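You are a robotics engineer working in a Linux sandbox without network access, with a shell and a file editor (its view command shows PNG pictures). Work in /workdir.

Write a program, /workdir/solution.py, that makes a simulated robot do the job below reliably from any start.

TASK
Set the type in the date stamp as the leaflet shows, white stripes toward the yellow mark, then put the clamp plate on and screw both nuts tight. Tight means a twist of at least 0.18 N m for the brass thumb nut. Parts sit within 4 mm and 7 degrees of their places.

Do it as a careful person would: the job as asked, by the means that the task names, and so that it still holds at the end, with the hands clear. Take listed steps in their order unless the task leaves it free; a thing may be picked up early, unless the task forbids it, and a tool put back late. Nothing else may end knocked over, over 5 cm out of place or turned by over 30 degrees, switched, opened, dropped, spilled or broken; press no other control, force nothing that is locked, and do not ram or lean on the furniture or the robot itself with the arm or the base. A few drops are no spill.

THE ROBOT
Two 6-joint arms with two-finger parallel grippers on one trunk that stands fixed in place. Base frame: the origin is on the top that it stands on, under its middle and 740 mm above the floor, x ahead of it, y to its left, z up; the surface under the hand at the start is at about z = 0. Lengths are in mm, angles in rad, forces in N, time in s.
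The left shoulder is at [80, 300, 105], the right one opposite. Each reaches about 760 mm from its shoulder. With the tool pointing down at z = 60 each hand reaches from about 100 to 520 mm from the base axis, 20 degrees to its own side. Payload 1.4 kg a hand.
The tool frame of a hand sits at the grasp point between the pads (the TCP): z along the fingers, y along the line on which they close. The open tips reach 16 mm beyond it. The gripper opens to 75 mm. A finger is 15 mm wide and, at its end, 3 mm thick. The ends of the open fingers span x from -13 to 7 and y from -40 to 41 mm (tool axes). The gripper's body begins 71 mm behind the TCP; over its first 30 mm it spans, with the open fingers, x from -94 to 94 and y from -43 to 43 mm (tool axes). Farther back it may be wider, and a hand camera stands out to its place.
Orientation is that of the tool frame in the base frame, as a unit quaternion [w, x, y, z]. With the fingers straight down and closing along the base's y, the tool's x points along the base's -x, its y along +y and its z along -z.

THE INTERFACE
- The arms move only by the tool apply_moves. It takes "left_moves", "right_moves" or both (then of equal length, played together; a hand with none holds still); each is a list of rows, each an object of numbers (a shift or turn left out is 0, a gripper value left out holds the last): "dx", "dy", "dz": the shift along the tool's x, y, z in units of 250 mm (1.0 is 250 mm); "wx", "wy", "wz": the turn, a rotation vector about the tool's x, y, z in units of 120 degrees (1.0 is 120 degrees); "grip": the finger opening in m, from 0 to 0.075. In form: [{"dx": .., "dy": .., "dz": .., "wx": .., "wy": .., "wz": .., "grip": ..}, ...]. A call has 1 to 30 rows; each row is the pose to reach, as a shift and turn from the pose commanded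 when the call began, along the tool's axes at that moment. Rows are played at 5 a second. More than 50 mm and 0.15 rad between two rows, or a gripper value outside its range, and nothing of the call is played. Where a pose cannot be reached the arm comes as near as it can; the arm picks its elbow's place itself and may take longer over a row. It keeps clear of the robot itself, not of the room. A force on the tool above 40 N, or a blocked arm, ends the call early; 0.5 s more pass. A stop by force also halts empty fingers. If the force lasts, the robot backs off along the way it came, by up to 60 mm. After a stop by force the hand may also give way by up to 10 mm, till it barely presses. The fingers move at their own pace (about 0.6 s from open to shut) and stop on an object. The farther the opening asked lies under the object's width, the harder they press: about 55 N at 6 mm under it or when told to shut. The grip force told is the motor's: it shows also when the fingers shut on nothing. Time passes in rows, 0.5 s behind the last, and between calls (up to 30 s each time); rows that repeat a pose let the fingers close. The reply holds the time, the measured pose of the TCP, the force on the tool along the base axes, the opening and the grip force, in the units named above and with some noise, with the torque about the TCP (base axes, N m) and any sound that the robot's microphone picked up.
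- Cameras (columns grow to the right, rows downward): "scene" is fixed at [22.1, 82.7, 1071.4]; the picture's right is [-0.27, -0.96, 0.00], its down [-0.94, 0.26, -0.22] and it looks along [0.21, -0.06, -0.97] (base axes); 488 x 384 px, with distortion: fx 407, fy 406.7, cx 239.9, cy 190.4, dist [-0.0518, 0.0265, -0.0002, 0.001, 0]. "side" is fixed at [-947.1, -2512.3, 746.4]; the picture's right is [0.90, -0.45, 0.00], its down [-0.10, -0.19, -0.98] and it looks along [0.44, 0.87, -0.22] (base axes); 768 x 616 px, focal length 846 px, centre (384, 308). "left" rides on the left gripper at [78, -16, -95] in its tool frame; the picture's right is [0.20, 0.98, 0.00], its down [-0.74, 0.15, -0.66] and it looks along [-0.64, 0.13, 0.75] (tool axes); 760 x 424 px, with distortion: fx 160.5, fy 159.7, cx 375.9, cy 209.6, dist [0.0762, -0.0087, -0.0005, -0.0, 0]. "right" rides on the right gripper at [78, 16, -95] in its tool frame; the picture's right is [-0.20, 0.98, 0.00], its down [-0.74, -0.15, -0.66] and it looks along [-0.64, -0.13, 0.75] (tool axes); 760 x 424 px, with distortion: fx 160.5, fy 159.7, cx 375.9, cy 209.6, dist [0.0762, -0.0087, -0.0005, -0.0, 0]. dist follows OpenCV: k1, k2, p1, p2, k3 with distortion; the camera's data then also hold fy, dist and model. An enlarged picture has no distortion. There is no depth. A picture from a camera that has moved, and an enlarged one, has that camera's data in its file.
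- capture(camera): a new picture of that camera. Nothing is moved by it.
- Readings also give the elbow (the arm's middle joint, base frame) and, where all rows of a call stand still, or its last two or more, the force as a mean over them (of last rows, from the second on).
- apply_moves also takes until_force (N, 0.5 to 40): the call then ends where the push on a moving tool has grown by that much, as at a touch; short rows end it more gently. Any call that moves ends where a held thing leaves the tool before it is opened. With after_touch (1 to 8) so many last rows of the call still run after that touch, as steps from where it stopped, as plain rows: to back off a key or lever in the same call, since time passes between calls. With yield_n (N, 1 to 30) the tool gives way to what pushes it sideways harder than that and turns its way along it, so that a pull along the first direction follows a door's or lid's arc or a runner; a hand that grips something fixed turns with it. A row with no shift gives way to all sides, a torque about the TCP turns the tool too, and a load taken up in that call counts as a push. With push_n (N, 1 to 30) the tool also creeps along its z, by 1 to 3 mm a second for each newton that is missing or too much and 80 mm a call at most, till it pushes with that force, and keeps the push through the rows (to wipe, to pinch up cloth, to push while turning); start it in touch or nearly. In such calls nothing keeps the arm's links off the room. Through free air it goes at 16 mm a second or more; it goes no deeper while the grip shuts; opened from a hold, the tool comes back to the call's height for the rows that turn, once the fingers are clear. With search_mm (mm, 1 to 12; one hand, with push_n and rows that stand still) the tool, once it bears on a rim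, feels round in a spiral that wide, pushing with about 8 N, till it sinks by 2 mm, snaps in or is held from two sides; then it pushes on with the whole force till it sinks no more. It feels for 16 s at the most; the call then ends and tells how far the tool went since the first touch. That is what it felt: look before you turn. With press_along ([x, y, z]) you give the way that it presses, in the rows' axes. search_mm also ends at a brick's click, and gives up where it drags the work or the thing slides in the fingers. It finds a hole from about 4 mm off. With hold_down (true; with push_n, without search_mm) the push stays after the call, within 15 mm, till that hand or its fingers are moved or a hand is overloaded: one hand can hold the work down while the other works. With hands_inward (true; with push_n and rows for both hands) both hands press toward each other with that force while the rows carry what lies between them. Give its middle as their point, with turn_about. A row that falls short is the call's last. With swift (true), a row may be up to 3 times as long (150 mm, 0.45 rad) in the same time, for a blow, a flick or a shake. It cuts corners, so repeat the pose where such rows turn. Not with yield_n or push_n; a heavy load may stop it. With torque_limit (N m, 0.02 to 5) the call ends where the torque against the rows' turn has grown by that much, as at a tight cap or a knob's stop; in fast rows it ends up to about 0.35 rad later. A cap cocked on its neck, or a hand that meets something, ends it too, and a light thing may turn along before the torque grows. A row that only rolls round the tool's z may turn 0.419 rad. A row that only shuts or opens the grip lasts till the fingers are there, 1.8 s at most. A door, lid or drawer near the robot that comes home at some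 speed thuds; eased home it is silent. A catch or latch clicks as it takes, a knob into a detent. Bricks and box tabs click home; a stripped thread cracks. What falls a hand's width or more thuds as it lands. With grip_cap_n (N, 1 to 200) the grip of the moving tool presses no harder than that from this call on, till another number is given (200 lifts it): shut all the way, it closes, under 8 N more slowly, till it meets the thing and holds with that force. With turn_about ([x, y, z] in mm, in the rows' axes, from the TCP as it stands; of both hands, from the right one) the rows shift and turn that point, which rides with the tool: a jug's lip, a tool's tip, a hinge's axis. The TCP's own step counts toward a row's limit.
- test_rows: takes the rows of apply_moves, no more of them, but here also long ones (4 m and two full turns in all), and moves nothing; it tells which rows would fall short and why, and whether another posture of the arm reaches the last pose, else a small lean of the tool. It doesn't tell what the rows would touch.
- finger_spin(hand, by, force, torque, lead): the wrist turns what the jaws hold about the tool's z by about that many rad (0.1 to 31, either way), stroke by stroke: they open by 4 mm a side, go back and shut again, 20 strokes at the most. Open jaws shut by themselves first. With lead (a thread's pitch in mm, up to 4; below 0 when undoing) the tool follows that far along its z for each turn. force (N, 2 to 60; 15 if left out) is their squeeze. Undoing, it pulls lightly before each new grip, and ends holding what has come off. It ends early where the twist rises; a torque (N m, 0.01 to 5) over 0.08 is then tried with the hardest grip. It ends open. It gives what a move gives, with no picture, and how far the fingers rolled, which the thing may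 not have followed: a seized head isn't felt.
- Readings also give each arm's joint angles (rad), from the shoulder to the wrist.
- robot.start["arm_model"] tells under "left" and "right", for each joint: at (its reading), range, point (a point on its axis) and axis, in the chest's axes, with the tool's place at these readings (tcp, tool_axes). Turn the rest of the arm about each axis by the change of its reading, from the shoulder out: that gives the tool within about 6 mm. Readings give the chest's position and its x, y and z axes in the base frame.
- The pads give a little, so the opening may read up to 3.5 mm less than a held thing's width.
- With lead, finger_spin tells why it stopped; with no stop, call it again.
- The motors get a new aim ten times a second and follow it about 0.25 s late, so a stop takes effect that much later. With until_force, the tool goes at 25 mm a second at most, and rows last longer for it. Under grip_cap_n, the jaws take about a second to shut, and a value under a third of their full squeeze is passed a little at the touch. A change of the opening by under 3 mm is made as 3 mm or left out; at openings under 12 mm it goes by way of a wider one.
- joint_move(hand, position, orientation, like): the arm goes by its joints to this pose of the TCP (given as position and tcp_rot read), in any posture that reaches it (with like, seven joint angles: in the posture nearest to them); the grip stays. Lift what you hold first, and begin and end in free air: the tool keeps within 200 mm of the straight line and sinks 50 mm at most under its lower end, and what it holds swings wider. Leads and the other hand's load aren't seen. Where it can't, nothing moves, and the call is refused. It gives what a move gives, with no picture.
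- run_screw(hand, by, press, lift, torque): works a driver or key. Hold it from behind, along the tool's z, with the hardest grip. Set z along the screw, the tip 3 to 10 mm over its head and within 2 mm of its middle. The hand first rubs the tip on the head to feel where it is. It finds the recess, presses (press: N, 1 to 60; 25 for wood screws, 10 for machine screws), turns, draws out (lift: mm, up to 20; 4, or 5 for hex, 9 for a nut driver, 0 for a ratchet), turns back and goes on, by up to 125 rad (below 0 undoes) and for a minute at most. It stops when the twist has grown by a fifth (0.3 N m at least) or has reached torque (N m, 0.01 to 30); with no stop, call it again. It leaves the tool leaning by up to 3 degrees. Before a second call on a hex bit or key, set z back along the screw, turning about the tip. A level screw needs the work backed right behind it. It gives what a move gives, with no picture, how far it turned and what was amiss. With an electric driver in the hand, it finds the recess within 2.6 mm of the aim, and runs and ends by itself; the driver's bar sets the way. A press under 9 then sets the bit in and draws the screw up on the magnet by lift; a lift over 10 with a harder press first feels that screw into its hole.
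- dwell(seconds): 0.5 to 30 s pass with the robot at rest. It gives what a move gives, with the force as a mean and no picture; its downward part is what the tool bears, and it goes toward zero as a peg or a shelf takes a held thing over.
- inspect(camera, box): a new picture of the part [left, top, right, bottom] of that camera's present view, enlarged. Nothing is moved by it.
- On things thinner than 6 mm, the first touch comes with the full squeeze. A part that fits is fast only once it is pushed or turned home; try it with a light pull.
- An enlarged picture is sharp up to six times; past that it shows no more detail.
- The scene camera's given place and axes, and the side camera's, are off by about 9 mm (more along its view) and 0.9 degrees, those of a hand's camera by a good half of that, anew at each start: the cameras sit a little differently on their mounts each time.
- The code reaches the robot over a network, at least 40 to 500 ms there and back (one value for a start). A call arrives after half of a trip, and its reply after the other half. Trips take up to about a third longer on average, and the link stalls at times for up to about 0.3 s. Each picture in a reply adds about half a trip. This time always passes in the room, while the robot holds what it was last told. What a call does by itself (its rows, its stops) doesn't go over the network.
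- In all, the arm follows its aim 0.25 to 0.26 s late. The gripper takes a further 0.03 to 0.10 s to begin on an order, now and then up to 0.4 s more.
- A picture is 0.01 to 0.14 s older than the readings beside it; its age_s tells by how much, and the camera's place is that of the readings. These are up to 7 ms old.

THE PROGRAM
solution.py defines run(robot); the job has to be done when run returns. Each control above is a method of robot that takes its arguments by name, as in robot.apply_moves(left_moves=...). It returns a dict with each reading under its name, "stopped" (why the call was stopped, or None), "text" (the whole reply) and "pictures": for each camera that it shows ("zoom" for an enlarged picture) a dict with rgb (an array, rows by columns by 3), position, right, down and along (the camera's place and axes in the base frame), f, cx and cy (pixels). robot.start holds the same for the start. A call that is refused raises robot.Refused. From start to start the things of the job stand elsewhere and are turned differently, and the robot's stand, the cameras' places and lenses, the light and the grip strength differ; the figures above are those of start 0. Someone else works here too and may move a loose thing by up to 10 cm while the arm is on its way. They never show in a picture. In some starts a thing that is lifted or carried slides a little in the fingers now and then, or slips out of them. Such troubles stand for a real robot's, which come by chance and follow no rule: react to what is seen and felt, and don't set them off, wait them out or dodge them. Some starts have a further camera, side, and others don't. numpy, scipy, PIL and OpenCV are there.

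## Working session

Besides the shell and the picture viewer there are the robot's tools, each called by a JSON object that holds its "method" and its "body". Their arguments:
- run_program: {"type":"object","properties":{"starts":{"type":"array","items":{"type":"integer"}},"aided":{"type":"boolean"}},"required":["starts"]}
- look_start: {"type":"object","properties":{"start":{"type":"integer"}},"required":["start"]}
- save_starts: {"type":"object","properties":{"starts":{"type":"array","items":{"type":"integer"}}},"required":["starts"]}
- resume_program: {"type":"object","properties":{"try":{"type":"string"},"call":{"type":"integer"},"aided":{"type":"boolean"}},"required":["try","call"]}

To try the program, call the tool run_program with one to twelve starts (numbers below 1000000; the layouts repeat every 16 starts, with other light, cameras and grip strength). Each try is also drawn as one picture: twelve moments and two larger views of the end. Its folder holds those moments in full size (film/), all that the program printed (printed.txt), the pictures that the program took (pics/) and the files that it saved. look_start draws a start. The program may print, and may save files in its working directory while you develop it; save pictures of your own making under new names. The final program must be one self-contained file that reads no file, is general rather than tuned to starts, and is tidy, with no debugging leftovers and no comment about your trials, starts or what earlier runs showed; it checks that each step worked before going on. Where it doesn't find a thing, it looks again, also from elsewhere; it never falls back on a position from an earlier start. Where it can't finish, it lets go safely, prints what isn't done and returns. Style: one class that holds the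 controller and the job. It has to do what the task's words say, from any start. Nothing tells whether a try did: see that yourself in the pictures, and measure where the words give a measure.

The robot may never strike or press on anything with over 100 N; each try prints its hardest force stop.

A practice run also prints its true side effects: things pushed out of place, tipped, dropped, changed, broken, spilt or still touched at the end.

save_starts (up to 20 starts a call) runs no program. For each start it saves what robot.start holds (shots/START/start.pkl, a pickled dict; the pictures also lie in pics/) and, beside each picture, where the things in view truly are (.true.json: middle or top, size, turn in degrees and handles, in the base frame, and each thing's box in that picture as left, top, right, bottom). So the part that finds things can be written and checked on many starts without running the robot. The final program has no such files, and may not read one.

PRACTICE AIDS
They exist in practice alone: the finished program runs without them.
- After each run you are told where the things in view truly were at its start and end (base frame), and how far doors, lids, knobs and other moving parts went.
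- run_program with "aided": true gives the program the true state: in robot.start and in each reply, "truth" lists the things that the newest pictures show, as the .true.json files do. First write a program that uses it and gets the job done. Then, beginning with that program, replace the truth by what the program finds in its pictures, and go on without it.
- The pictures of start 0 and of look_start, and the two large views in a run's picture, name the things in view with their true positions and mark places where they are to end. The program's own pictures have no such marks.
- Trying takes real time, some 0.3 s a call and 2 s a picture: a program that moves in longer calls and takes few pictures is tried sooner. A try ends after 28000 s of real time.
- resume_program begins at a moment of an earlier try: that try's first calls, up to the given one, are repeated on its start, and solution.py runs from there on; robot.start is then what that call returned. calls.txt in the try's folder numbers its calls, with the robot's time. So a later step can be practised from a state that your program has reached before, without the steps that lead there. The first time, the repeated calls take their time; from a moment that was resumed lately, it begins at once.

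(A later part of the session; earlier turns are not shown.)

```bash
cd /workdir; cat src/c_move.py
```

```text
    # ---------------------------------------------------------------------- keeping clear

    def room(self, centres, radii, spare=()):
        """How far groups of spheres stay from the fixtures and the parts, beyond the margins."""
        obstacles = [(planes, 3) for planes, _ in self.body] + list(self.fixtures.values())
        for part in self.parts:
            if part.known and part not in spare and part.parent not in self.arms:
                to_part = inv(self.where(part))
                obstacles += [(planes @ to_part, 2.0) for planes in part.shape.solids]
        return outside(obstacles, centres, radii)

    def partner(self, arm):
        return self.arms[arm is self.arms[0]]

    def own_clearance(self, arm, postures, gap, alone=False):
        """The room between an arm and the rest of the robot, which judges that by its readings."""
        centres, radii = self.spheres(arm, postures - arm.offset, gap)
        hand = np.flatnonzero(radii[:-13] > 10)
        room = apart(centres[..., hand, :], radii[hand], centres[..., -7:, :], radii[-7:] + GUARDS)
        wrist = carry(inv(arm_frames(arm.base, postures - arm.offset)[0]), centres[..., -15:-14, :])
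        room = np.minimum(room, wrist[..., 0, 0] - 60)
        centres, radii = centres[..., :-2, :], radii[:-2]
        other = self.partner(arm)
        others, other_radii = self.spheres(other, other.reading, other.gap)
        large = np.flatnonzero(other_radii > 10)[-2 if alone else 0:]
        guards = np.maximum(np.pad(GUARDS, (len(other_radii) - 7, 0)), 22)
        room = np.minimum(room, apart(centres, radii, others[large], (other_radii + guards)[large]))
        room = np.minimum(room, outside(self.body, centres, radii))
        for posture, excess in arm.refusals:
            room = room - excess * np.exp(-np.square(postures - posture).sum(-1) / 0.3)
        return room

    def clearance(self, arm, postures, gap, spare=(), loaded=True, alone=False):
        """The room round an arm and its load; `alone` supposes the other arm to make way."""
        room = self.own_clearance(arm, postures, gap, alone)
        centres, radii = self.spheres(arm, postures, gap)
        upper_arm = (centres[..., -7:, :], radii[-7:])
        centres, radii = centres[..., :-2, :], radii[:-2]
        if loaded and arm.held is not None:
            tools = arm_frames(arm.base, postures)[-1]
            points = carry(tools @ arm.held.local, arm.held.shape.point[::6])
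            small = np.ones(points.shape[-2])
            other = self.partner(arm)
            others, other_radii = self.spheres(other, self.posture(other), other.gap)
            for spheres in (upper_arm, (others[-2 * alone:], other_radii[-2 * alone:] + 8)):
                room = np.minimum(room, apart(points, 4 * small, *spheres))
            centres, radii = np.concatenate([centres, points], -2), np.r_[radii, small]
        floor = 0 if all(part.known for part in self.parts) else 35
        room = np.minimum(room, (centres[..., 2] - radii).min(-1) - floor)
        return np.minimum(room, self.room(centres, radii, spare))

    @staticmethod
    def leeway(arm, postures):
        """How far postures are from the joints' limits; negative where there is no posture."""
        readings = postures - arm.offset
        return np.nan_to_num(np.minimum(readings - arm.lowest, arm.highest - readings).min(-1), nan=-1)

    @staticmethod
    def subdivide(arm, postures, shift, turn):
        """Postures along a path that is straight in the joints, in steps no larger than given."""
        result = [postures[0]]
        for first, second in zip(postures, postures[1:]):
            tools = arm_frames(arm.base, np.linspace(first, second, 17))[-1]
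            shifts = norm(np.diff(tools[:, :3, 3], axis=0), axis=1) / shift
            turns = norm(np.diff(tools[:, :3, :3], axis=0), axis=(1, 2)) / 2 ** 0.5 / turn
            way = np.r_[0, np.cumsum(np.maximum(shifts, turns) + 1e-6)]
            shares = np.interp(np.linspace(0, way[-1], int(way[-1]) + 2)[1:], way, np.linspace(0, 1, 17))
            result += list(first + shares[:, None] * (second - first))
        return np.array(result)

    def route(self, arm, goal, gap):
        """Postures that lead to the goal with room to spare; None if no way is found."""
        ends = np.array([self.posture(arm), goal])
        rooms = self.clearance(arm, ends, gap)
        places = arm_frames(arm.base, ends)[-1][:, :3, 3]
        lifts = np.array([(0, -0.5 / reach, -0.5 / 280, 0.3 / 280, 0, 0)
                          for reach in norm((places - arm.base[:3, 3])[:, :2], axis=1)])
        heights = [(0, 0), (0, 30), (30, 0), (30, 30), (60, 60), (100, 100)]
        best = Record(cost=np.inf)
        for trial in range(600):
            scatter = self.random.normal(size=(4, 6)) * (0.3, 0.3, 0.3, 0.2, 0.2, 0.6)
            if trial < 40 or trial % 4 == 0:
                plain = trial < len(heights)
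                height = heights[trial] if plain else self.random.uniform(0, 120, 2)
                stops = np.linspace(*(ends + lifts * np.reshape(height, (2, 1))), 4)
                stops[1:3] += (scatter[0] + scatter[1:3] / 2) * (0 if plain else min(trial / 40, 2))
            else:
                stops = best.stops + scatter * self.random.uniform(size=(4, 1)) ** 3
            stops = np.clip(stops, np.minimum(arm.lowest + arm.offset + 0.03, ends.min(0)),
                            np.maximum(arm.highest + arm.offset - 0.03, ends.max(0)))
            postures = self.subdivide(arm, [ends[0], *stops, goal], 12, 0.08)
            distances = norm(arm_frames(arm.base, postures)[-1][:, :3, 3] - places[:, None], axis=2)
            needed, wished = (np.minimum((rooms[:, None] + rate * distances).min(0), most) - 2
                              for rate, most in ((0.03, 6), (0.15, 14)))
            room = self.clearance(arm, postures, gap)
            lack = np.maximum(needed - room, 0).sum()
            cost = 100 + lack if lack else (wished - room).max()
            if cost < best.cost:
                best = Record(cost=cost, stops=stops)
            if best.cost < trial / 10:
                break
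        return self.corners([ends[0], *best.stops, goal]) if best.cost < 100 else None

    @staticmethod
    def corners(path):
        """A path from its second posture on, with a halt at each bend so that the arm doesn't cut it."""
        path = [path[0], *(b for a, b in zip(path, path[1:]) if norm(b - a) > 1e-6)]
        bends = [b for a, b, c in zip(path, path[1:], path[2:]) if unit(b - a) @ unit(c - b) < 0.999]
        return [*np.repeat(np.reshape(bends, (-1, 6)), 2, 0), path[-1]]

    # ----------------------------------------------------------------------------- moving

    def call(self, control, **arguments):
        """Use a control of the robot and take in its readings."""
        try:
            reply = getattr(self.robot, control)(**arguments)
        except self.robot.Refused as refusal:
            raise RuntimeError(f"{control} was refused: {refusal}") from refusal
        for arm in self.arms:
            self.read(arm, reply)
        return reply

    def play(self, arm, commands, gap=None, **options):
        """Command these joint readings, one a row; tells whether no torque limit ended the move."""
        twisting = "torque_limit" in options
        for first in range(0, len(commands), 22):
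            path = np.array([arm.command, *commands[first:first + 22]])
            tools = arm_frames(arm.base, path)[-1]
            steps = np.array([between(tools[0], tool) for tool in tools[1:]])
            steps /= np.repeat([250, np.radians(120)], 3)
            rows = [dict(zip(("dx", "dy", "dz", "wx", "wy", "wz"), step)) for step in steps.tolist()]
            if gap is not None:
                rows[0]["grip"] = min(float(gap), 75) / 1000
            reply = self.call("apply_moves", **{arm.name + "_moves": rows}, **options)
            arm.command = path[-1]
            if (reply["stopped"] or "out of reach" in reply["text"]
                    or abs(arm.reading - arm.command).max() > (0.3 if twisting else 0.09)):
                arm.command, arm.astray = arm.reading, True
                if "would meet" in reply["text"]:
                    self.shy_away(arm, path)
                elif twisting:
                    return False
                raise RuntimeError(f"the {arm.name} arm stopped short")
        return True

    def shy_away(self, arm, path):
        """The robot wouldn't come closer to itself: note the place, and go back a little."""
        here = self.posture(arm)
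        arm.refusals.append((here, max(self.own_clearance(arm, here, arm.gap), 0) + 5))
        self.regain(arm, path[max(norm(path - arm.reading, axis=1).argmin() - 2, 0)])

    def follow(self, arm, postures, gap=None, pace=38, free=True, **options):
        """Move through true postures. Each joint's command leads by what friction holds it back."""
        path = np.array([arm.reading, *(np.array(postures) - arm.offset - arm.drift)])
        extreme = turning = arm.reading
        commands = [arm.command]
        for aim in self.subdivide(arm, path, pace, 0.125)[1:]:
            ahead = (aim - extreme) * (2 * arm.rising - 1)
            turns = ahead < -0.003
            arm.rising = arm.rising ^ turns
            turning = np.where(turns, extreme, turning)
            extreme = np.where(turns | (ahead > 0), aim, extreme)
            commands.append(aim - arm.lag[arm.rising, range(6)])
        arrived = self.play(arm, self.subdivide(arm, commands, 47, 0.142)[1:], gap, **options)
        if free and abs(arm.reading - aim).max() < 0.025:
            surprise = np.where(abs(aim - turning) > 0.006, arm.reading - aim, 0)
            arm.lag += 0.1 * surprise
            arm.lag[arm.rising, range(6)] += 0.15 * surprise
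        return arrived

    def settle(self, arm, target, tolerance=0.7):
        """Nudge the joints that fall short of a pose nearby: they stick and slip."""
        for _ in range(4):
            miss = between(self.where(arm), target)
            if norm(miss * (1, 1, 0.3, 30, 30, 60)) < tolerance:
                return
            need = self.reach(arm, target) - self.posture(arm)
            back = need * (2 * arm.rising - 1) < 0
            turns = back & (abs(need) > 0.0025)
            arm.rising = arm.rising ^ turns
            lead = np.where(turns, -0.7 * arm.lag[arm.rising, range(6)], arm.command - arm.reading)
            self.play(arm, [arm.reading + lead + need * (turns | ~back)])

    def reach(self, arm, tool):
        posture = arm_joints(arm.base, tool)
        if self.leeway(arm, posture).min() < 0.004:
            raise RuntimeError(f"a pose is out of the {arm.name} arm's reach")
        return posture

    def glide(self, arm, target, gap=None, pace=10, free=True):
        """Move the tool along a straight line."""
        here = self.where(arm)
        step = between(here, target)
        count = int(max(norm(step[:3]) / pace, norm(step[3:]) / 0.1)) + 1
        tools = np.array([moved(here, step * k / count) for k in range(1, count + 1)])
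        self.follow(arm, self.reach(arm, tools), gap, 1.2 * pace, free)

    def rise(self, arm, height):
        """Lift the tool straight up; where its reach ends, the shoulder does the rest."""
        heights = np.linspace(0, height, int(height / 12) + 2)
        postures = [self.posture(arm)]
        for step in heights[1:]:
            posture = arm_joints(arm.base, pose(step * Z) @ self.where(arm))
            if self.leeway(arm, posture) < 0.01:
                distance = norm((self.where(arm) - arm.base)[:2, 3])
                posture = postures[-1] - heights[1] / distance * np.eye(6)[1]
            postures.append(posture)
        self.follow(arm, postures[1:], pace=15, free=False)

    def grip(self, arm, gap):
        self.play(arm, [arm.command], gap)

    def regain(self, arm, readings=None):
        """After a stop the commanded pose isn't known; a move by the joints sets it anew."""
        if arm.astray:
            tool = arm_frames(arm.base, arm.reading if readings is None else readings)[-1]
            self.call("joint_move", hand=arm.name, position=tool[:3, 3].tolist(), like=list(arm.angles),
                      orientation=np.roll(Rotation.from_matrix(tool[:3, :3]).as_quat(), 1).tolist())
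            arm.command, arm.astray = arm_joints(arm.base, tool), False

    def make_way(self, arm, postures):
        """Move the other arm off if it is near these postures."""
        other = self.partner(arm)
        centres, radii = self.spheres(other, self.posture(other), other.gap)
        if apart(*self.spheres(arm, np.array(postures), 75), centres[:-2], radii[:-2]).min() < 50:
            self.park(other, away_from=postures)

    def travel(self, arm, goal, gap=None):
        """Go to a posture, round all that is in the way; the other arm makes way if it has to."""
        self.regain(arm)
        width = max(arm.gap, gap or 0)
        self.make_way(arm, [goal])
        path = self.route(arm, goal, width)
        if path is None:
            self.park(self.partner(arm), away_from=self.subdivide(arm, [self.posture(arm), goal], 80, 1))
            path = self.route(arm, goal, width)
        if path is None:
            raise RuntimeError(f"no way is free for the {arm.name} arm")
        self.follow(arm, path, gap)

    def park(self, arm, swing=0.0, away_from=()):
        """Fold an arm up, swung about that far inward, and clear of these postures of the other."""
        self.regain(arm)
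        other = self.partner(arm)
        swings = np.outer(np.linspace(-1.5, 1.5, 21), np.eye(6)[0])
        postures = np.vstack([FOLDED + swings, RAISED + swings])
        merit = (5 * np.minimum(self.clearance(arm, postures, 75), 20)
                 - 15 * abs(postures[:, 0] + arm.side * swing) + 25 * postures[:, 2])
        centres, radii = self.spheres(arm, postures, 75)
        for posture in away_from:
            distance = apart(centres[:, :-2], radii[:-2], *self.spheres(other, posture, 75))
            merit += 2 * np.minimum(distance, 60) / len(away_from)
        for goal in postures[np.argsort(-merit)[:4]]:
            if norm(goal - self.posture(arm)) < 0.1:
                return
            path = self.route(arm, goal, arm.gap)
            if path is not None:
                self.follow(arm, path)
                return

    # --------------------------------------------------------------------------- planning

    def grasp_costs(self, arm, part, places, grasps, seating=False):
        """What it costs to have each grasp on a part at each place, and at which of its twins."""
        twins = part.shape.twins
        tools = (places[:, None] @ twins)[:, :, None] @ np.array([grasp.tool for grasp in grasps])
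        away = tools.copy()
        away[..., :3, 3] += 42 * (Z if seating else -tools[..., :3, 2])
        postures = arm_joints(arm.base, np.array([tools, away]))
        slack = 0.02 if part.parent is arm else 0
        leeway = self.leeway(arm, postures).min(0) + slack
        tilt = np.arccos(np.clip(-tools[..., 2, 2], -1, 1))
        costs = np.full(tilt.shape, np.inf)
        widths = np.array([grasp.width for grasp in grasps])
        spare = [part, self.holder, self.plate] if seating and part not in self.blocks else [part]
        for width in set(widths):
            fit = (leeway > 0.04) & (tilt < 1.1) & (widths == width)
            if fit.any():
                room = self.clearance(arm, postures[:, fit], width + 8, spare, False, True).min(0) + 100 * slack
                costs[fit] = np.where(room > 0, 0.6 * np.exp(-room / 5) + 0.2 * (width > widths[0]), np.inf)
        if seating and part in self.nuts:
            costs += 0.4 * np.maximum(7 - np.isfinite(costs).sum(1, keepdims=True), 0)
        costs += (8 if seating else 0.8) * tilt ** 2 + 0.4 * np.exp(-np.maximum(leeway, 0) / 0.12)
        for name, failure in part.failures:
            near = norm((tools - failure)[..., :3, :] * (60, 60, 60, 1), axis=(-1, -2)) < 15
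            costs += 0.7 * near * (name == arm.name)
        return costs.min(1), costs.argmin(1)

    def relay_places(self, part, rests):
        """Poses on free stretches of the table where a part can be set down to be taken anew."""
        shape = part.shape
        spots = box(np.arange(-60, 640, 30), np.arange(-560, 560, 30), [15])
        spots = spots[(np.c_[spots, np.ones(len(spots))] @ self.table.T).max(1) < -25]
        merit = np.minimum(self.room(spots[:, None], np.zeros(1), [part]), shape.radius + 40)
        for arm in self.arms:
            merit -= 0.08 * np.maximum(abs(norm((spots - arm.base[:3, 3])[:, :2], axis=1) - 320) - 80, 0)
        merit -= 0.03 * norm(spots - self.where(part)[:3, 3], axis=1)
        turns = spins(12)[:, None] @ np.array(rests)
        places = []
        for _ in range(9):
            spot = spots[merit.argmax()]
            merit[norm(spots - spot, axis=1) < 80] = -np.inf
            places += list(pose(spot * (1, 1, 0)) @ turns.reshape(-1, 4, 4))
        points = carry(np.array(places), shape.point[::4])
        inside = (points @ self.table[:, :3].T + self.table[:, 3]).max((1, 2)) < 0
        return np.array(places)[inside & (self.room(points, np.zeros(points.shape[1]), [part]) > 10)]

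    def free_seats(self, part):
        """The poses on the holder that a part may take."""
        return [seat for seat in part.places
                if not any(other is not part and other.parent is self.holder and other.known
                           and other.shape.colour == part.shape.colour
                           and norm((other.local - seat)[:3, 3]) < 8 for other in self.parts)]

    def twisted(self, part, angle):
        place = self.where(part)
        centre = carry(place, [part.shape.centre])[0]
        return pose(centre, angle * Z) @ pose(-centre) @ place

    def plan(self, part):
        """The next move toward a part's seat: an arm and a grasp or, once it is held, where it goes."""
        seats = self.free_seats(part)
        goals = self.where(self.holder) @ np.array(seats)
        grasps = part.shape.grasps
        holding = part.parent in self.arms
        # A block that stands free turns with the closing pads, so it may be taken a little askew.
        twists = np.array([0, -0.2, 0.2, -0.4, 0.4] if part in self.blocks and part.parent is None else [0])
        for rests in ([], part.shape.rests[:1], part.shape.rests):
            places = self.relay_places(part, rests) if rests else goals[:0]

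            def table(arm, grasps):
                return [np.vstack(pair) for pair in zip(self.grasp_costs(arm, part, goals, grasps, True),
                                                        self.grasp_costs(arm, part, places, grasps))]

            costs = np.hstack([table(arm, grasps)[0] for arm in self.arms])
            value = np.r_[np.zeros(len(goals)), np.full(len(places), np.inf)]
            for _ in range(4):
                onward = (costs + value[:, None]).min(0) + 1
                value[len(goals):] = (costs + onward).min(1)[len(goals):]
            if holding:
                own, twins = table(part.parent, [Record(tool=inv(part.local), width=part.parent.gap)])
                total, twins = own[:, 0] + value + 1, twins[:, 0]
            else:
                starts = np.array([self.twisted(part, twist) for twist in twists])
                own, twins = np.concatenate([self.grasp_costs(arm, part, starts, grasps)
                                             for arm in self.arms], -1)
                total, twins = (own + onward + 4 * abs(twists)[:, None]).ravel(), twins.ravel()
            best = total.argmin()
            if total[best] < (np.inf if rests else 2.4):
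                twin = part.shape.twins[int(twins[best])]
                if holding:
                    return Record(seated=best < len(goals), place=[*seats, *places][best] @ twin)
                grasp = grasps[best % len(grasps)]
                twist, arm = divmod(best // len(grasps), 2)
                return Record(arm=self.arms[arm], width=grasp.width,
                              tool=inv(self.where(part)) @ starts[twist] @ twin @ grasp.tool)
        return None

    def viewpoint(self, arms, parts, weights):
        """An arm and a posture from which its camera sees many of the parts, and their marks."""
        places = np.array([self.where(part) for part in parts])
        targets = np.array([carry(place, [part.shape.centre])[0] for place, part in zip(places, parts)])
        best = Record(merit=-np.inf)
        for arm in arms:
            postures = self.random.uniform((-1.7, -0.7, -0.9, 0, -0.5, -1.9), (1.7, 1.1, 1.0, 1.5, 0.5, 1.9), (9000, 6))
            tools = arm_frames(arm.base, postures)[-1]
            keep = (abs(tools[:, 2, 3] - 150) < 55) & (tools[:, 2, 2] < -0.75) & (self.leeway(arm, postures) > 0.06)
            postures, tools = postures[keep], tools[keep]
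            cameras = tools @ self.cameras[arm.name].local
            seen = carry(inv(cameras), targets)
            distance = norm(seen, axis=2)
            across, down = np.moveaxis(seen[..., :2] / np.maximum(seen[..., 2:], 1), -1, 0)
            visible = (abs(across) < 1.2) & (down > -0.85) & (down < -0.25) & (distance < 420)
            eyes = np.moveaxis(carry(inv(places), cameras[:, :3, 3]), 0, 1)
            worth = np.where([part.shape.mark is not None for part in parts],
                             np.clip(abs(eyes[..., 1]) / distance ** 2 * 800 - 0.8, 0.1, 1), 0.5)
            merit = (visible * worth) @ weights - 0.15 * norm(postures - self.posture(arm), axis=1)
            merit[self.clearance(arm, postures, 75, alone=True) < 25] = -np.inf
            k = merit.argmax()
            if merit[k] > best.merit:
                best = Record(merit=merit[k], arm=arm, posture=postures[k],
                              parts=[parts[i] for i in np.argsort(-worth[k] * weights) if visible[k, i]])
        if best.merit == -np.inf:
            raise RuntimeError("there is no place to look from")
        return best
```

```bash
cd /workdir; sed -n 1,290p src/d_job.py
```

```text
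    # --------------------------------------------------------------------------- surveying

    def missing(self):
        return [part for part in self.parts if not part.known]

    def search(self):
        """Look for the missing parts from above and from the hands, moving the arms between looks."""
        swings = [(), (0, 0), (1.1, -0.5), (-0.5, 1.1)]
        for attempt in range(32):
            if attempt < len(swings) or attempt % 4 == 0:
                choice = swings[attempt] if attempt < len(swings) else self.random.uniform(-0.8, 1.3, 2)
                for arm, swing in zip(self.arms, choice):
                    self.park(arm, swing)
                names = ["scene"] + [arm.name for arm in self.arms] * (attempt > 1)
            else:
                names = [self.roam(self.arms[attempt % 2])]
            for name in names:
                self.discover(name)
                if not self.missing():
                    return
        raise LookupError("not found: " + ", ".join(part.name for part in self.missing()))

    def roam(self, arm):
        """Point a hand's camera at some stretch of the table; gives the camera's name."""
        spots = arm.base[:3, 3] * (1, 1, 0) + self.random.uniform((0, -350, 0), (550, 350, 0), (12, 3))
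        probes = [Record(parent=None, local=pose(spot), shape=self.nuts[0].shape) for spot in spots]
        try:
            self.travel(arm, self.viewpoint([arm], probes, np.ones(len(probes))).posture)
        except RuntimeError:
            self.recover(arm)
        return arm.name

    def unread(self, parts):
        """The parts of which it isn't known yet which way their mark faces."""
        return [part for part in parts if part.shape.mark and part.facing < 1 + (part is self.holder)]

    def visit(self, arms, parts, gap=None, count=4):
        """Look at some parts from the side with a hand's camera, the unread ones above all."""
        unread = self.unread(parts)
        stand = self.viewpoint(arms, parts, np.array([1 if part in unread else 0.25 for part in parts]))
        self.travel(stand.arm, stand.posture, gap)
        if gap is not None:
            stand.arm.checked += self.find_fingertips(stand.arm)
            self.register(stand.arm.name)
        chosen = [part for k, part in enumerate(stand.parts) if part in unread or k < count]
        for part in sorted(chosen, key=lambda part: part.shape.radius > 50):
            self.look(stand.arm.name, part)
        return stand.arm

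    def calibrate(self, arm):
        """Learn how a hand's camera sits and how its joints read, from a few looks round."""
        arm.checked = 0
        for _ in range(5):
            if arm.checked < 2:
                self.visit([arm], self.loose(), (75, 20)[arm.checked])
        self.park(arm)

    def survey(self):
        """Find everything, and learn the errors of cameras and joints by looking from several sides."""
        if self.find_leaflet(self.photo("scene")) < 0.68:
            for arm in self.arms:
                self.regain(arm)
                self.follow(arm, [FOLDED - 0.8 * arm.side * np.eye(6)[0]])
            self.find_leaflet(self.photo("scene"))
        self.map_room()
        self.search()
        self.map_room()
        for arm in self.arms:
            self.calibrate(arm)
        self.map_room()

    def locate(self, part):
        """Make sure that it is known where all parts are, and how this one and the holder face."""
        for attempt in range(7):
            if self.missing():
                self.search()
            unread = self.unread([part, self.holder])
            if not unread:
                return
            self.visit(self.arms, self.unread(self.loose()) if attempt == 0 else unread, count=0)
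            if attempt % 3 == 2:
                for lost in self.unread([part, self.holder]):
                    lost.known = False
        raise RuntimeError(f"can't tell which way the {unread[0].name} faces")

    # --------------------------------------------------------------------------- handling

    def approach(self, part, grasp, gap):
        """Bring the open hand to where it stands back from a part, and follow the part by sight."""
        arm, back = grasp.arm, pose(-42 * Z)
        for _ in range(3):
            self.travel(arm, self.reach(arm, self.where(part) @ grasp.tool @ back), gap)
            offset = between(self.where(arm), self.sight(arm, part) @ grasp.tool @ back)
            if norm(offset[3:]) > 0.5 or norm(offset[:3]) > 25:
                raise RuntimeError(f"the {part.name} has been moved")
            if norm(offset[:2]) < 6 and norm(offset[3:]) < 0.1:
                break

    def sight(self, arm, part):
        """A part's pose after one more look at it."""
        if not self.look(arm.name, part):
            part.known = False
            raise RuntimeError(f"the {part.name} isn't where it was")
        if self.unread([part]):
            raise RuntimeError(f"the {part.name} has been moved")
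        return self.where(part)

    def pick(self, part, grasp):
        """Take a part with the planned grasp and lift it."""
        arm, target = grasp.arm, self.where(part) @ grasp.tool
        part.failures.append((arm.name, target))
        goal = self.reach(arm, target)
        gaps = grasp.width + np.array([16, 12, 8])
        rooms = [self.clearance(arm, goal, gap, [part], alone=True) for gap in gaps]
        gap = gaps[np.argmax(np.minimum(rooms, min(max(rooms), 1) - 1e-3))]
        if self.where(self.partner(arm))[2, 3] < 130:
            self.park(self.partner(arm))
        self.make_way(arm, [goal])
        self.approach(part, grasp, gap)
        self.glide(arm, self.where(part) @ grasp.tool @ pose(-27 * Z), pace=8)
        target = self.sight(arm, part) @ grasp.tool
        if norm(between(self.where(arm), target)[:2]) > 12:
            raise RuntimeError(f"the {part.name} has been moved")
        if self.clearance(arm, self.reach(arm, target), gap - 2, [part]) < -2:
            raise RuntimeError(f"there is no room to take the {part.name}")
        self.settle(arm, target @ pose(-26 * Z), (gap - grasp.width) / 6)
        self.glide(arm, target @ pose(-9 * Z), pace=14)
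        self.glide(arm, target, pace=5)
        self.settle(arm, target, 2.5)
        self.grip(arm, 0)
        if not -4.5 < arm.gap - grasp.width < 2.5:
            self.grip(arm, gap)
            self.loosen(part, (4, 4, 0, 0, 0, 0.2))
            part.upset = True
            raise RuntimeError(f"the {part.name} wasn't gripped as planned")
        self.take_hold(arm, part)
        self.glide(arm, pose(6 * Z) @ target @ pose(-2 * Z), pace=5, free=False)
        self.glide(arm, pose(4 * Z) @ target @ pose(-38 * Z), pace=16)
        self.check_hold(arm)
        part.failures.pop()

    def take_hold(self, arm, part):
        """The pads centre what they grip and turn it square to the closing line."""
        local = inv(self.where(arm)) @ self.where(part)
        closing = local[1, :3]
        axis = unit(closing * (1, 1, 0)) if part in self.nuts else np.rint(closing)
        centre = carry(local, [part.shape.centre])[0] * (1, 0, 1)
        local = pose(centre) @ pose(turn=np.cross(local[:3, :3] @ axis, Y)) @ pose(-local[:3, 3]) @ local
        self.attach(part, arm, self.where(arm) @ local @ pose(-part.shape.centre), (1.5, 0.5, 1.5, 0.01, 0.03, 0.01))
        arm.held, arm.width, arm.doubts = part, arm.gap, 0

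    def check_hold(self, arm):
        """See how the part sits in the fingers now: it may have slid."""
        part = arm.held
        if arm.gap > arm.width - 4:
            view = self.close_up(arm.name, part)
            for slide in (0.5, 4):
                self.loosen(part, slide * np.array([1, 0.1, 1, 0.003, 0.03, 0.003]))
                if self.track(part, view):
                    arm.doubts = 0
                    return
        arm.doubts += 1
        raise RuntimeError(f"the {part.name} isn't in the fingers as it should be")

    def release(self, arm, parent, place, deviations, gap):
        self.grip(arm, gap)
        self.attach(arm.held, parent, place, deviations)
        arm.held = None

    def set_down(self, arm, place, check=True):
        """Put the held part on the table."""
        part = arm.held
        self.travel(arm, self.reach(arm, pose(4 * Z) @ place @ inv(part.local) @ pose(-38 * Z)))
        if check:
            self.check_hold(arm)
        target = place @ inv(part.local)
        self.glide(arm, pose(3 * Z) @ target @ pose(-5 * Z), pace=14)
        self.glide(arm, pose(-0.7 * Z) @ target, pace=4, free=False)
        self.release(arm, None, place, (2, 2, 0.4, 0.004, 0.004, 0.04), arm.width + 13)
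        self.glide(arm, target @ pose(-42 * Z), pace=14)

    def lay_aside(self, arm):
        """Put the held part on a free stretch of the table, upright or else tilted as it is held."""
        part = arm.held
        tilted = self.where(part).copy()
        tilted[:3, 3] = 0
        tilted[2, 3] = part.shape.rounding - carry(tilted, part.shape.corners)[:, 2].min()
        for rest in (SAME, tilted, pose(12 * Z) @ tilted):
            places = self.relay_places(part, [rest])
            costs, twins = self.grasp_costs(arm, part, places, [Record(tool=inv(part.local), width=arm.gap)])
            if np.isfinite(costs).any():
                best = costs.argmin()
                self.set_down(arm, places[best] @ part.shape.twins[twins[best, 0]], check=False)
                return self.lose(part)
        raise RuntimeError(f"there is no place to put the {part.name} down")

    def lose(self, part):
        """Note that a part has to be searched for, and may have tumbled."""
        part.known, part.parent, part.upset = False, None, True
        if part is self.plate:
            part.shape = plate_shape()

    def shoving_tools(self, part, way):
        """Costs and poses for shut fingers that move a part this way: from behind, or pressed on its top."""
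        corners = carry(self.where(part), part.shape.corners)
        centre = carry(self.where(part), [part.shape.centre])[0]
        behind = centre * (1, 1, 0) + way * (((corners - centre) @ way).min() - 5)
        options = []
        for lean in np.radians([0, 25, -25, 40, -40, 50, -50, 56, -56, 61, -61]):
            height = 3 + 10 * np.cos(lean) + 3 * abs(np.sin(lean))
            options.append((lean ** 2, pose(behind + height * Z, np.arctan2(way[1], way[0]) * Z)
                            @ pose(turn=(np.pi + lean) * X) @ pose((-5, 0, -6))))
        for spin, lean in itertools.product(spins(8), np.radians([0, 25, 40])):
            options.append((lean ** 2 + (3 if part.shoves % 3 < 2 else -3),
                            pose(centre * (1, 1, 2) - 4 * Z) @ spin @ pose(turn=(np.pi - lean) * Y) @ pose(-16 * Z)))
        return map(np.array, zip(*options))

    def plan_shove(self, part):
        """An arm, its tool's pose and a shift that bring a part to where it can be gripped, or nearer."""
        place = self.where(part)
        shifts = np.vstack([ring(distance, 0, 32) for distance in (45, 75, 105)])
        places = np.array([pose(shift) @ place for shift in shifts])
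        distances = np.min([norm((np.r_[places, [place]] - arm.base)[:, :2, 3], axis=1) for arm in self.arms], 0)
        gains = distances[-1] - np.maximum(distances[:-1], 450)
        costs = np.where(gains > 15, 8 - gains / 25, np.inf)
        for arm in self.arms:
            costs = np.minimum(costs, self.grasp_costs(arm, part, places, part.shape.grasps)[0].min(1))
        costs += norm(shifts, axis=1) / 200
        for share in (0.3, 0.65, 1):
            points = carry(place, part.shape.point[::4]) + share * shifts[:, None]
            costs[self.room(points, np.zeros(points.shape[1]), [part]) < 2] = np.inf
        best = Record(cost=np.inf)
        for k, arm in itertools.product(np.argsort(costs)[:np.isfinite(costs).sum()], self.arms):
            extra, tools = self.shoving_tools(part, unit(shifts[k]))
            stages = [tools @ pose(-42 * Z), *(pose(share * shifts[k]) @ tools for share in (0, 0.5, 1))]
            postures = arm_joints(arm.base, np.array(stages))
            fit = (self.leeway(arm, postures).min(0) > 0.05) & (costs[k] + extra < best.cost)
            if fit.any():
                fit[fit] = self.clearance(arm, postures[:, fit], 0, [part], alone=True).min(0) > 1.5
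            if fit.any():
                choice = np.where(fit, extra, np.inf).argmin()
                best = Record(cost=costs[k] + extra[choice], arm=arm, tool=tools[choice], shift=shifts[k])
        if best.cost == np.inf:
            raise RuntimeError(f"no way to handle the {part.name} was found")
        return best.arm, best.tool, best.shift

    def shove(self, part):
        """Where no grasp is to be had, move a part over the table to a better place."""
        arm, tool, shift = self.plan_shove(part)
        place = self.where(part)
        part.shoves += 1
        self.make_way(arm, [self.reach(arm, pose(shift) @ tool)])
        self.travel(arm, self.reach(arm, tool @ pose(-42 * Z)), 0)
        tool = pose((self.sight(arm, part) - place)[:3, 3]) @ tool
        self.settle(arm, tool @ pose(-36 * Z), 1.5)
        self.glide(arm, tool @ pose(-12 * Z), pace=8)
        self.glide(arm, tool, pace=4, free=False)
        part.known = False
        self.glide(arm, pose(shift) @ tool, pace=5, free=False)
        self.rise(arm, 50)

    def look_at_holder(self, arm, insist=True):
        seen = self.follow_holder(arm.name, 0.3) or self.follow_holder(arm.name, 2)
        if insist and not seen:
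            self.holder.known = False
            raise RuntimeError("the holder isn't where it was")
        return seen

    def miss(self, part, seat):
        """How a part lies off its seat: shift and turn along the holder's axes."""
        offset = between(self.where(self.holder) @ seat, self.where(part))
        return np.r_[seat[:3, :3] @ offset[:3], seat[:3, :3] @ offset[3:]]

    def over(self, arm, seat, x=0, y=0, z=0, yaw=0):
        """The tool's pose with the held part that far off its seat, along the holder's axes."""
        return self.where(self.holder) @ pose((x, y, z)) @ seat @ pose(turn=yaw * Z) @ inv(arm.held.local)

    def hover(self, arm, seat, offsets):
        """Bring the held part to the first of these offsets from its seat where the holder shows."""
        offsets = np.array([*offsets, (0, 0, 42)])
        postures = arm_joints(arm.base, np.array([self.over(arm, seat, *offset) for offset in offsets]))
        usable = [k for k, posture in enumerate(postures) if self.leeway(arm, posture) > 0.015
                  and self.clearance(arm, posture, arm.gap, alone=True) > -2]
        for k in usable:
            self.travel(arm, postures[k])
            if self.look_at_holder(arm, insist=k == usable[-1]):
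                self.check_hold(arm)
                return offsets[k]
        raise RuntimeError(f"there is no room to bring the {arm.held.name} over its place")
```

```bash
cd /workdir; sed -n 291,560p src/d_job.py
```

```text
    def lower(self, arm, seat, heights, sweeps):
        """Lower the held part by stages; where it rests on an edge, rub it to and fro till it sinks."""
        for height in heights:
            self.glide(arm, self.over(arm, seat, z=height), pace=3, free=False)
            for sweep in [*sweeps, None]:
                miss = self.miss(arm.held, seat)
                if miss[2] < max(height, 0) + 2.2:
                    break
                if sweep is None:
                    return False
                if norm(miss[:2]) > 1.5:
                    self.glide(arm, self.over(arm, seat, *miss[:2], miss[2] + 3), pace=3, free=False)
                    self.settle(arm, self.over(arm, seat, z=miss[2] + 3))
                x, y, yaw = np.array(sweep) * np.copysign(1, -miss[[0, 1, 5]] @ sweep)
                tools = [self.over(arm, seat, k * x, k * y, height, k * yaw) for k in (0, 1, -1, 0)]
                self.follow(arm, self.reach(arm, np.array(tools)), pace=1.5, free=False)
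        return True

    def leave_on_holder(self, arm, seat, gap):
        part = arm.held
        play = (1, 0.5, 1, 0.02, 0.02, 0.02) if part in self.blocks else (0.6, 0.6, 0.4, 0.002, 0.002, 0.005)
        self.release(arm, self.holder, self.where(self.holder) @ seat, play, gap)
        self.rise(arm, 40)
        self.look_at_holder(arm)
        if part is not self.plate:
            self.look(arm.name, part)

    def insert_block(self, arm, seat):
        """Bring a block down beside its neighbour, move it up to it, and lower it into the slot."""
        outward = 7 * np.sign(seat[0, 3] - self.blocks[0].places[0][0, 3])
        depth = HOLDER_TOP - SLOT_FLOOR
        self.hover(arm, seat, [(outward, 0, 44), (outward, 0, 38)])
        self.glide(arm, self.over(arm, seat, x=outward, z=26), pace=8)
        if self.miss(arm.held, seat)[2] < 30:
            self.glide(arm, self.over(arm, seat, z=depth + 3), pace=4)
            self.look_at_holder(arm)
            self.settle(arm, self.over(arm, seat, z=depth + 3))
            if self.lower(arm, seat, (depth - 5.5, -1), [(0, 5, 0), (4, 0, 0), (0, 7, 0.04)]):
                return self.leave_on_holder(arm, seat, arm.width + 10)
        raise RuntimeError(f"the {arm.held.name} doesn't go into its slot")

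    def fit_plate(self, arm, seat):
        """The plate hides the holder, so it comes in from the side that leaves the camera a view."""
        aside = arm.side * np.sign((seat @ inv(arm.held.local))[1, 1])
        aside = self.hover(arm, seat, [(0, y * aside, 44) for y in (40, -50, 60, -65, 25, -35)])[1]
        self.glide(arm, self.over(arm, seat, y=aside / 5, z=33), pace=8)
        self.look(arm.name, self.holder)
        self.glide(arm, self.over(arm, seat, z=29), pace=3)
        self.settle(arm, self.over(arm, seat, z=29), 0.5)
        sweeps = [(0, 3, 0), (3, 0, 0), (0, 0, 0.025), (0, 6, 0), (6, 0, 0)]
        if not self.lower(arm, seat, (18, 11, -1), sweeps):
            raise RuntimeError("the clamp plate doesn't go down over the type and the studs")
        self.plate.shape = plate_shape(seated=True)
        self.leave_on_holder(arm, seat, 72)

    def widest_stroke(self, arms, place, grasps):
        """An arm, and its tool's poses on a nut at this place, that turn it far clockwise in one go."""
        best = Record(merit=0)
        spare = [self.holder, self.plate, *self.nuts]
        for arm, grasp in itertools.product(arms, grasps):
            tools = inv(spins(52)) @ grasp
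            postures = arm_joints(arm.base, np.array([SAME, pose(36 * Z)])[:, None] @ place @ tools)
            free = self.leeway(arm, postures) > 0.07
            if free.any():
                free[free] = self.clearance(arm, postures[free], 38, spare, loaded=False, alone=True) > 3
            lengths = [np.argmin(np.roll(free[0], -first)) for first in range(52)] * free[1]
            first = np.argmax(lengths)
            merit = lengths[first] * grasp[2, 2] ** 8
            if merit > best.merit:
                best = Record(merit=merit, arm=arm, tools=np.roll(tools, -first, 0)[:lengths[first]])
        if best.merit == 0 or len(best.tools) < 6:
            raise RuntimeError("there is no room to turn a nut")
        self.make_way(best.arm, arm_joints(best.arm.base, place @ best.tools[::5]))
        return best.arm, best.tools

    def turn_nut(self, arm, nut, tools, press):
        """One stroke, with a light push, in small steps once the nut bears; tells whether it is tight."""
        place = self.where(nut) if nut.parent is self.holder else self.where(arm) @ inv(tools[0])
        sinking = np.array([pose(-(press + THREAD_PITCH * k / 52) * Z) for k in range(len(tools))])
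        postures = self.subdivide(arm, self.reach(arm, sinking @ place @ tools), 50, 0.045)
        done = 0
        for _ in postures:
            careful = nut.small_steps > 0
            last = min(done + (1 if careful else 42), len(postures) - 1)
            if last == done:
                break
            if self.follow(arm, postures[last:done:-3][::-1], free=False, torque_limit=1 if careful else 0.25):
                gain = arm.twist - np.median(nut.idle_twists)
                if gain > NUT_TWIST:
                    return True
                done, nut.small_steps = last, 8 if gain > 0.15 else nut.small_steps - 1
                if nut.small_steps < 0:
                    nut.idle_twists.append(arm.twist)
            elif careful:
                raise RuntimeError(f"the {arm.name} arm was stopped while turning {nut.name}")
            else:
                done, nut.small_steps = norm(postures - self.posture(arm), axis=1).argmin(), 8
        return False

    def start_nut(self, arm, seat):
        """Set a nut on its stud and give it a first turn; a light pull shows that the thread took."""
        nut = arm.held
        place = self.where(self.holder) @ pose(THREAD_LENGTH * Z) @ seat
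        tools = self.widest_stroke([arm], place, [inv(nut.local)])[1]
        seat = seat @ tools[0] @ nut.local
        stud = Record(name="stud", parent=self.holder, local=pose(seat[:3, 3] * (1, 1, 0)), state=None,
                      known=True, shape=stud_shape())
        back = -(seat @ inv(nut.local))[:3, 2]
        offset = self.hover(arm, seat, [44 * back])
        self.loosen(self.holder, (1, 1, 0, 0, 0, 0))
        if not self.look(arm.name, stud):
            raise RuntimeError("the stud isn't where it should be")
        self.glide(arm, self.over(arm, seat, *0.8 * offset), pace=6)
        self.look(arm.name, stud)
        self.glide(arm, self.over(arm, seat, z=13), pace=4)
        self.settle(arm, self.over(arm, seat, z=13), 0.5)
        self.lower(arm, seat, [THREAD_LENGTH - 1], [(0, 3, 0), (3, 0, 0)])
        nut.idle_twists, nut.small_steps = [0.1], 0
        self.turn_nut(arm, nut, tools[:27], 1.5)
        low = self.where(arm)
        self.rise(arm, 6)
        if self.where(arm)[2, 3] > low[2, 3] + 3.5:
            raise RuntimeError(f"{nut.name} didn't take the thread")
        self.glide(arm, low, pace=3, free=False)
        self.leave_on_holder(arm, pose((THREAD_LENGTH - 0.5) * Z) @ seat, 38)

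    def look_at_nut(self, arm, nut):
        self.loosen(self.holder, (0.7, 0.7, 0, 0, 0, 0.007))
        self.loosen(nut, (0, 0, 0.4, 0, 0, 0))
        if not self.look(arm.name, nut):
            raise RuntimeError(f"{nut.name} isn't seen on its stud")

    def tighten(self, nut):
        """Turn a nut down stroke by stroke until it bears on the plate with the twist asked."""
        arm, tools = self.widest_stroke(self.arms, self.where(nut),
                                        [pose(Z) @ grasp.tool for grasp in nut.shape.grasps])
        self.travel(arm, self.reach(arm, pose(36 * Z) @ self.where(nut) @ tools[0]), 38)
        self.look_at_holder(arm)
        self.look_at_nut(arm, nut)
        self.glide(arm, self.where(nut) @ tools[0], pace=6)
        for _ in range(8 * 52 // (len(tools) - 1)):
            self.grip(arm, 0)
            if not 22 < arm.gap < 28:
                raise RuntimeError(f"{nut.name} wasn't gripped as planned")
            tight = self.turn_nut(arm, nut, tools, 0.5)
            self.grip(arm, 38)
            self.regain(arm)
            done = np.argmin([norm(between(self.where(arm), self.where(nut) @ tool)[3:]) for tool in tools])
            nut.local = pose(-THREAD_PITCH * done / 52 * Z) @ nut.local
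            if tight:
                break
            self.follow(arm, self.reach(arm, self.where(nut) @ tools[done::-1]))
            self.look_at_nut(arm, nut)
        self.rise(arm, 36)
        self.look_at_holder(arm)
        self.look_at_nut(arm, nut)
        if not tight or nut.local[2, 3] > HOLDER_TOP + PLATE_THICKNESS + 2.5:
            raise RuntimeError(f"{nut.name} doesn't come down tight on the plate")
        self.tight.append(nut)

    def done(self, part):
        if part in self.nuts:
            return part in self.tight
        if not part.known or part.parent is not self.holder:
            return False
        misses = [self.miss(part, part.places[0] @ twin) for twin in part.shape.twins]
        return any(norm(miss[:3]) < 3.3 and norm(miss[3:]) < 0.1 for miss in misses)

    def recover(self, arm):
        """After a mishap: get clear, and find out whether the hand still holds its part."""
        if arm.held is not None and arm.gap < arm.width - 4:
            self.lose(arm.held)
            arm.held = None
        if arm.held is None and 3 < arm.gap < 66 and self.where(arm)[2, 3] < 85:
            self.grip(arm, arm.gap + 6)
        if self.where(arm)[2, 3] < 85:
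            self.rise(arm, 90 - self.where(arm)[2, 3])
        self.regain(arm)

    def install(self, part):
        """Bring a part to its seat on the holder, whatever it takes."""
        troubles = 0
        for _ in range(20):
            try:
                if troubles:
                    for arm in self.arms:
                        self.recover(arm)
                if self.done(part):
                    return
                if part in self.nuts and part.parent is self.holder:
                    self.tighten(part)
                    continue
                self.locate(part)
                move, arm = self.plan(part), part.parent
                if arm in self.arms and (move is None or arm.doubts > 1):
                    self.lay_aside(arm)
                elif move is None:
                    self.shove(part)
                elif arm not in self.arms:
                    self.pick(part, move)
                elif not move.seated:
                    self.set_down(arm, move.place)
                else:
                    part.failures.append((arm.name, self.over(arm, move.place)))
                    (self.insert_block if part in self.blocks else
                     self.fit_plate if part is self.plate else self.start_nut)(arm, move.place)
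            except RuntimeError as trouble:
                print(f"Trouble: {trouble}.")
                troubles += 1
                if troubles > 8:
                    break
        raise RuntimeError(f"the {part.name} isn't in its place")

    def set_type(self):
        """Set all blocks, and see that each still stands in its place before the plate covers them."""
        for _ in range(3):
            for block in self.blocks:
                self.install(block)
            verdicts = dict.fromkeys(range(len(self.blocks)))
            for _ in range(3):
                unseen = [k for k, verdict in verdicts.items() if not verdict]
                if unseen:
                    stand = self.viewpoint(self.arms, [self.blocks[k] for k in unseen], np.ones(len(unseen)))
                    self.travel(stand.arm, stand.posture)
                    if self.follow_holder(stand.arm.name, 0.3):
                        view = self.close_up(stand.arm.name, self.holder)
                        verdicts.update({k: verdict for k in unseen
                                         if (verdict := self.fills(self.blocks[k], view)) is not None})
            for k, verdict in verdicts.items():
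                if verdict is not None and not verdict:
                    self.lose(self.blocks[k])
            if all(self.done(block) for block in self.blocks):
                return
        raise RuntimeError("the type doesn't stay in its place")

    def withdraw(self, arm):
        """Put down what the hand still holds, and fold the arm away."""
        self.recover(arm)
        if arm.held is not None:
            self.lay_aside(arm)
        self.park(arm)

    def run(self):
        try:
            self.survey()
            self.set_type()
            for part in (self.plate, *self.nuts):
                self.install(part)
        except (RuntimeError, LookupError) as trouble:
            print(f"Giving up: {trouble}.")
        for arm in self.arms:
            try:
                self.withdraw(arm)
            except RuntimeError as trouble:
                print(f"The {arm.name} arm isn't folded away: {trouble}.")
        left = [part.name for part in self.parts[1:] if not self.done(part)]
        print("Not done: " + ", ".join(left) + "." if left else "The type is set and both nuts are tight.")


def run(robot):
    DateStampJob(robot).run()
```

```bash
cd /workdir; cat src/z_debug.py; cat dryall.sh; cat rep.py; cat tr.sh
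```

```text
# ======================= DEBUG TAIL (not part of the final program) =======================
import pickle as _pk, time as _time, os as _os, traceback as _tb
np.set_printoptions(precision=2, suppress=True, linewidth=200)
_TR = []


class _Rec:
    def __init__(s, robot):
        s._r, s.start, s.Refused, s.log, s.t = robot, robot.start, robot.Refused, [], 0

    def __getattr__(s, name):
        def f(**kw):
            try:
                r = getattr(s._r, name)(**kw)
            except s._r.Refused as e:
                s.log.append((name, kw, {'refused': str(e)})); _say('REFUSED', name, e); raise
            s.log.append((name, kw, {k: (v if k != 'pictures' else {n: {a: b for a, b in p.items() if a != 'rgb'} for n, p in v.items()}) for k, v in r.items()}))
            s.t = r.get('t', s.t)
            extra = [l for l in r['text'].split('\n') if not l.startswith(('left_', 'right_', 'chest', 't:', 'left joints', 'right joints')) and 'of its own' not in l]
            if extra or r['stopped']: _say('  REPLY', name, extra)
            return r
        return f


def _say(*a):
    r = _STATE.get('rec')
    line = ('%4d p%-3d %6.1f ' % (len(r.log), sum(e[0] == 'inspect' for e in r.log), r.t) if r else '') + ' '.join(str(x) for x in a)
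    with open('trace.txt', 'a') as f: f.write(line + '\n')


_STATE = {}


def _p6(M):
    return np.r_[M[:3, 3], np.degrees(Rotation.from_matrix(M[:3, :3]).as_rotvec())].round(1)


def _instrument():
    C = DateStampJob
    def wrap(name, after=None, before=None):
        orig = getattr(C, name)
        def f(self, *a, **k):
            if before: before(self, *a, **k)
            r = orig(self, *a, **k)
            if after: after(self, r, *a, **k)
            return r
        setattr(C, name, f)
    def after_fit(self, fit, part, view, expected, spread):
        n = sum(e[0] == 'inspect' for e in self.robot.log)
        if fit is None:
            _say('    fit', part.name, view.name, None); return
        d = between(expected, fit.seen)
        _say('    fit', part.name, view.name, 'sup %.2f share %.2f surp %.1f' % (fit.support, fit.share, fit.surprise), np.r_[d[:3], np.degrees(d[3:])].round(1))
        _STATE.setdefault('fits', []).append((n, part.name, fit.outline.pixel.astype(np.float32), self.convincing(fit)))
    wrap('fit', after_fit)
    wrap('identify', lambda s, r, v, b, c: _say('   identify', c, b.spot.round(), r and r.name, r and _p6(s.where(r)), r and r.facing))
    wrap('look', lambda s, r, n, p: _say('   look', n, p.name, r, _p6(p.local), 'facing', getattr(p, 'facing', 0)))
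    wrap('plan', lambda s, r, p: _say(' plan', p.name, r and ({'seated': r.seated, 'place': _p6(r.place)} if hasattr(r, 'place') else (r.arm.name, _p6(r.tool), r.width))))
    wrap('follow', lambda s, r, arm, ps, *a, **k: _say('    follow', arm.name, _p6(s.where(arm))[:3], 'err', (s.where(arm) - arm_frames(arm.base, ps[-1])[-1])[:3, 3].round(1), 'mrad', (1e3 * (s.posture(arm) - ps[-1])).round(), arm.rising, 'gap', arm.gap, 'F', s.robot.log[-1][2].get(arm.name + '_contact_force'), 'M', arm.twist))
    wrap('settle', lambda s, r, arm, t, *a, **k: _say('    settle', arm.name, between(s.where(arm), t)[:3].round(1), np.degrees(between(s.where(arm), t)[3:]).round(1), 'lag', (1e3 * (arm.reading - arm.command)).round()))
    wrap('turn_nut', lambda s, r, arm, nut, t, p: _say('   TURN', r, len(t), 'twist', arm.twist, nut.idle_twists[-3:], 'z', nut.local[2, 3].round(1)))
    wrap('register', lambda s, r, n: _say('   register', n, [np.degrees(a.offset).round(1) for a in s.arms if a.name == n], (s.cameras[n].local - s.cameras[n].parent.mount)[:3, 3].round(1)))
    wrap('fills', lambda s, r, b, v: _say('   fills', b.name, r))
    wrap('follow_holder', lambda s, r, n, sh: _say('   holder', n, r, _p6(s.holder.local)))
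    wrap('grip', lambda s, r, arm, g: _say('    grip', arm.name, g, arm.gap))
    wrap('miss', lambda s, r, p, seat: norm(r[3:]) < 0.2 and _say('   miss', p.name, np.r_[r[:3], np.degrees(r[3:])].round(2)))
    wrap('check_hold', lambda s, r, arm: _say('   hold', _p6(inv(arm.held.local))))
    wrap('find_leaflet', lambda s, r, v: _say(' leaflet', r, _p6(s.where(s.cameras['scene']) @ s.leaflet.seen)))
    for name in [n for n in ('search', 'visit', 'pick', 'set_down', 'insert_block', 'recover', 'park', 'discover', 'fit_plate', 'start_nut', 'tighten', 'shove', 'set_type', 'lay_aside', 'roam') if hasattr(C, n)]:
        wrap(name, before=lambda s, *a, _n=name, **k: _say(' >', _n, *[getattr(x, 'name', x) for x in a if isinstance(x, (str, float, int)) or hasattr(x, 'name')]))
    def checkpoint(self, part):
        n = len(self.robot.log) + _STATE.get('base', 0)
        _say('INSTALL', part.name, 'call', n, 'offsets', [np.degrees(a.offset).round(1) for a in self.arms])
        _pk.dump({k: v for k, v in vars(self).items() if k != 'robot'}, open('ck_%d.pkl' % n, 'wb'))
    wrap('install', before=checkpoint)


def _ck(job):
    _pk.dump({k: v for k, v in vars(job).items() if k != 'robot'}, open('ck_%d.pkl' % (len(job.robot.log) + _STATE.get('base', 0)), 'wb'))


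def run(robot):
    global print
    import builtins
    def print(*a):
        _say('PRINT', *a); builtins.print(*a)
    rec = _STATE['rec'] = _Rec(robot)
    _instrument()
    t0 = _time.time()
    try:
        if _RESUME:
            ck = min(_RESUME, key=lambda f: sum(norm(np.subtract(a.angles, robot.start[a.name + '_joint angles'])) for a in _pk.load(open(f, 'rb'))['arms']))
            job = DateStampJob.__new__(DateStampJob); vars(job).update(_pk.load(open(ck, 'rb'))); job.robot = rec
            _STATE['base'] = int(ck.split('_')[-1].split('.')[0]); _STATE['ck'] = ck; _say('RESUMED', ck)
            for p in job.parts:
                vars(p).setdefault('shoves', 0)
                p.shape = (block_shape(p.shape.colour, BLOCK_LENGTHS[p.name.split()[1]]) if 'block' in p.name else nut_shape() if 'nut' in p.name else plate_shape(p.parent is job.holder) if 'plate' in p.name else holder_shape())
            fresh = _Rec(robot); fresh.start = _pk.load(open('/workdir/shots/0/start.pkl', 'rb'))
            for p, q in zip(job.parts, DateStampJob(fresh).parts): p.places = q.places
            DateStampJob.survey = lambda s: None
        else:
            job = DateStampJob(rec)
        _HOOK(job)
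    except Exception:
        _say(_tb.format_exc()); print(_tb.format_exc()[-600:])
    finally:
        _say('END', [(p.name, p.known, getattr(p.parent, 'name', None), _p6(job.where(p))) for p in job.parts])
        _pk.dump((rec.log, _STATE.get('fits')), open('log.pkl', 'wb'))
        builtins.print('sim %.0f s, wall %.0f s, %d calls' % (rec.t, _time.time() - t0, len(rec.log)))
(python3 dry.py 0 1 2 3 4 5 6 7 > d1.txt 2>&1 &  python3 dry.py 8 9 10 11 12 13 14 15 > d2.txt 2>&1; wait); cat d1.txt d2.txt | uniq -c | cut -c5-330
def edit(f):
    f='/workdir/src/'+f
    def rep(a,b,n=1):
        s=open(f).read(); assert s.count(a)>=1,('missing',a); assert n==0 or s.count(a)==n,('count',s.count(a),a); open(f,'w').write(s.replace(a,b))
    def span(a,b,new):
        s=open(f).read(); i=s.index(a); k=s.index(b,i) if b else len(s); open(f,'w').write(s[:i]+new+s[k:])
    rep.span=span
    return rep
A,B,C,D,Zz=map(edit,('a_math.py','b_see.py','c_move.py','d_job.py','z_debug.py'))
#!/bin/bash
# tr.sh run [from [to]] : compact trace
awk -v a=${2:-0} -v b=${3:-99999} '$1+0>=a && $1+0<=b' runs/$1/trace.txt | grep -v "^  File\|^    \S\|^ *[~^]\| END " | sed -E -e 's/follow (.)[a-z]* /\1 /' -e 's/mrad.*gap/gap/' -e 's/ +/ /g' -e 's/ block//' | cut -c1-${W:-170}
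```

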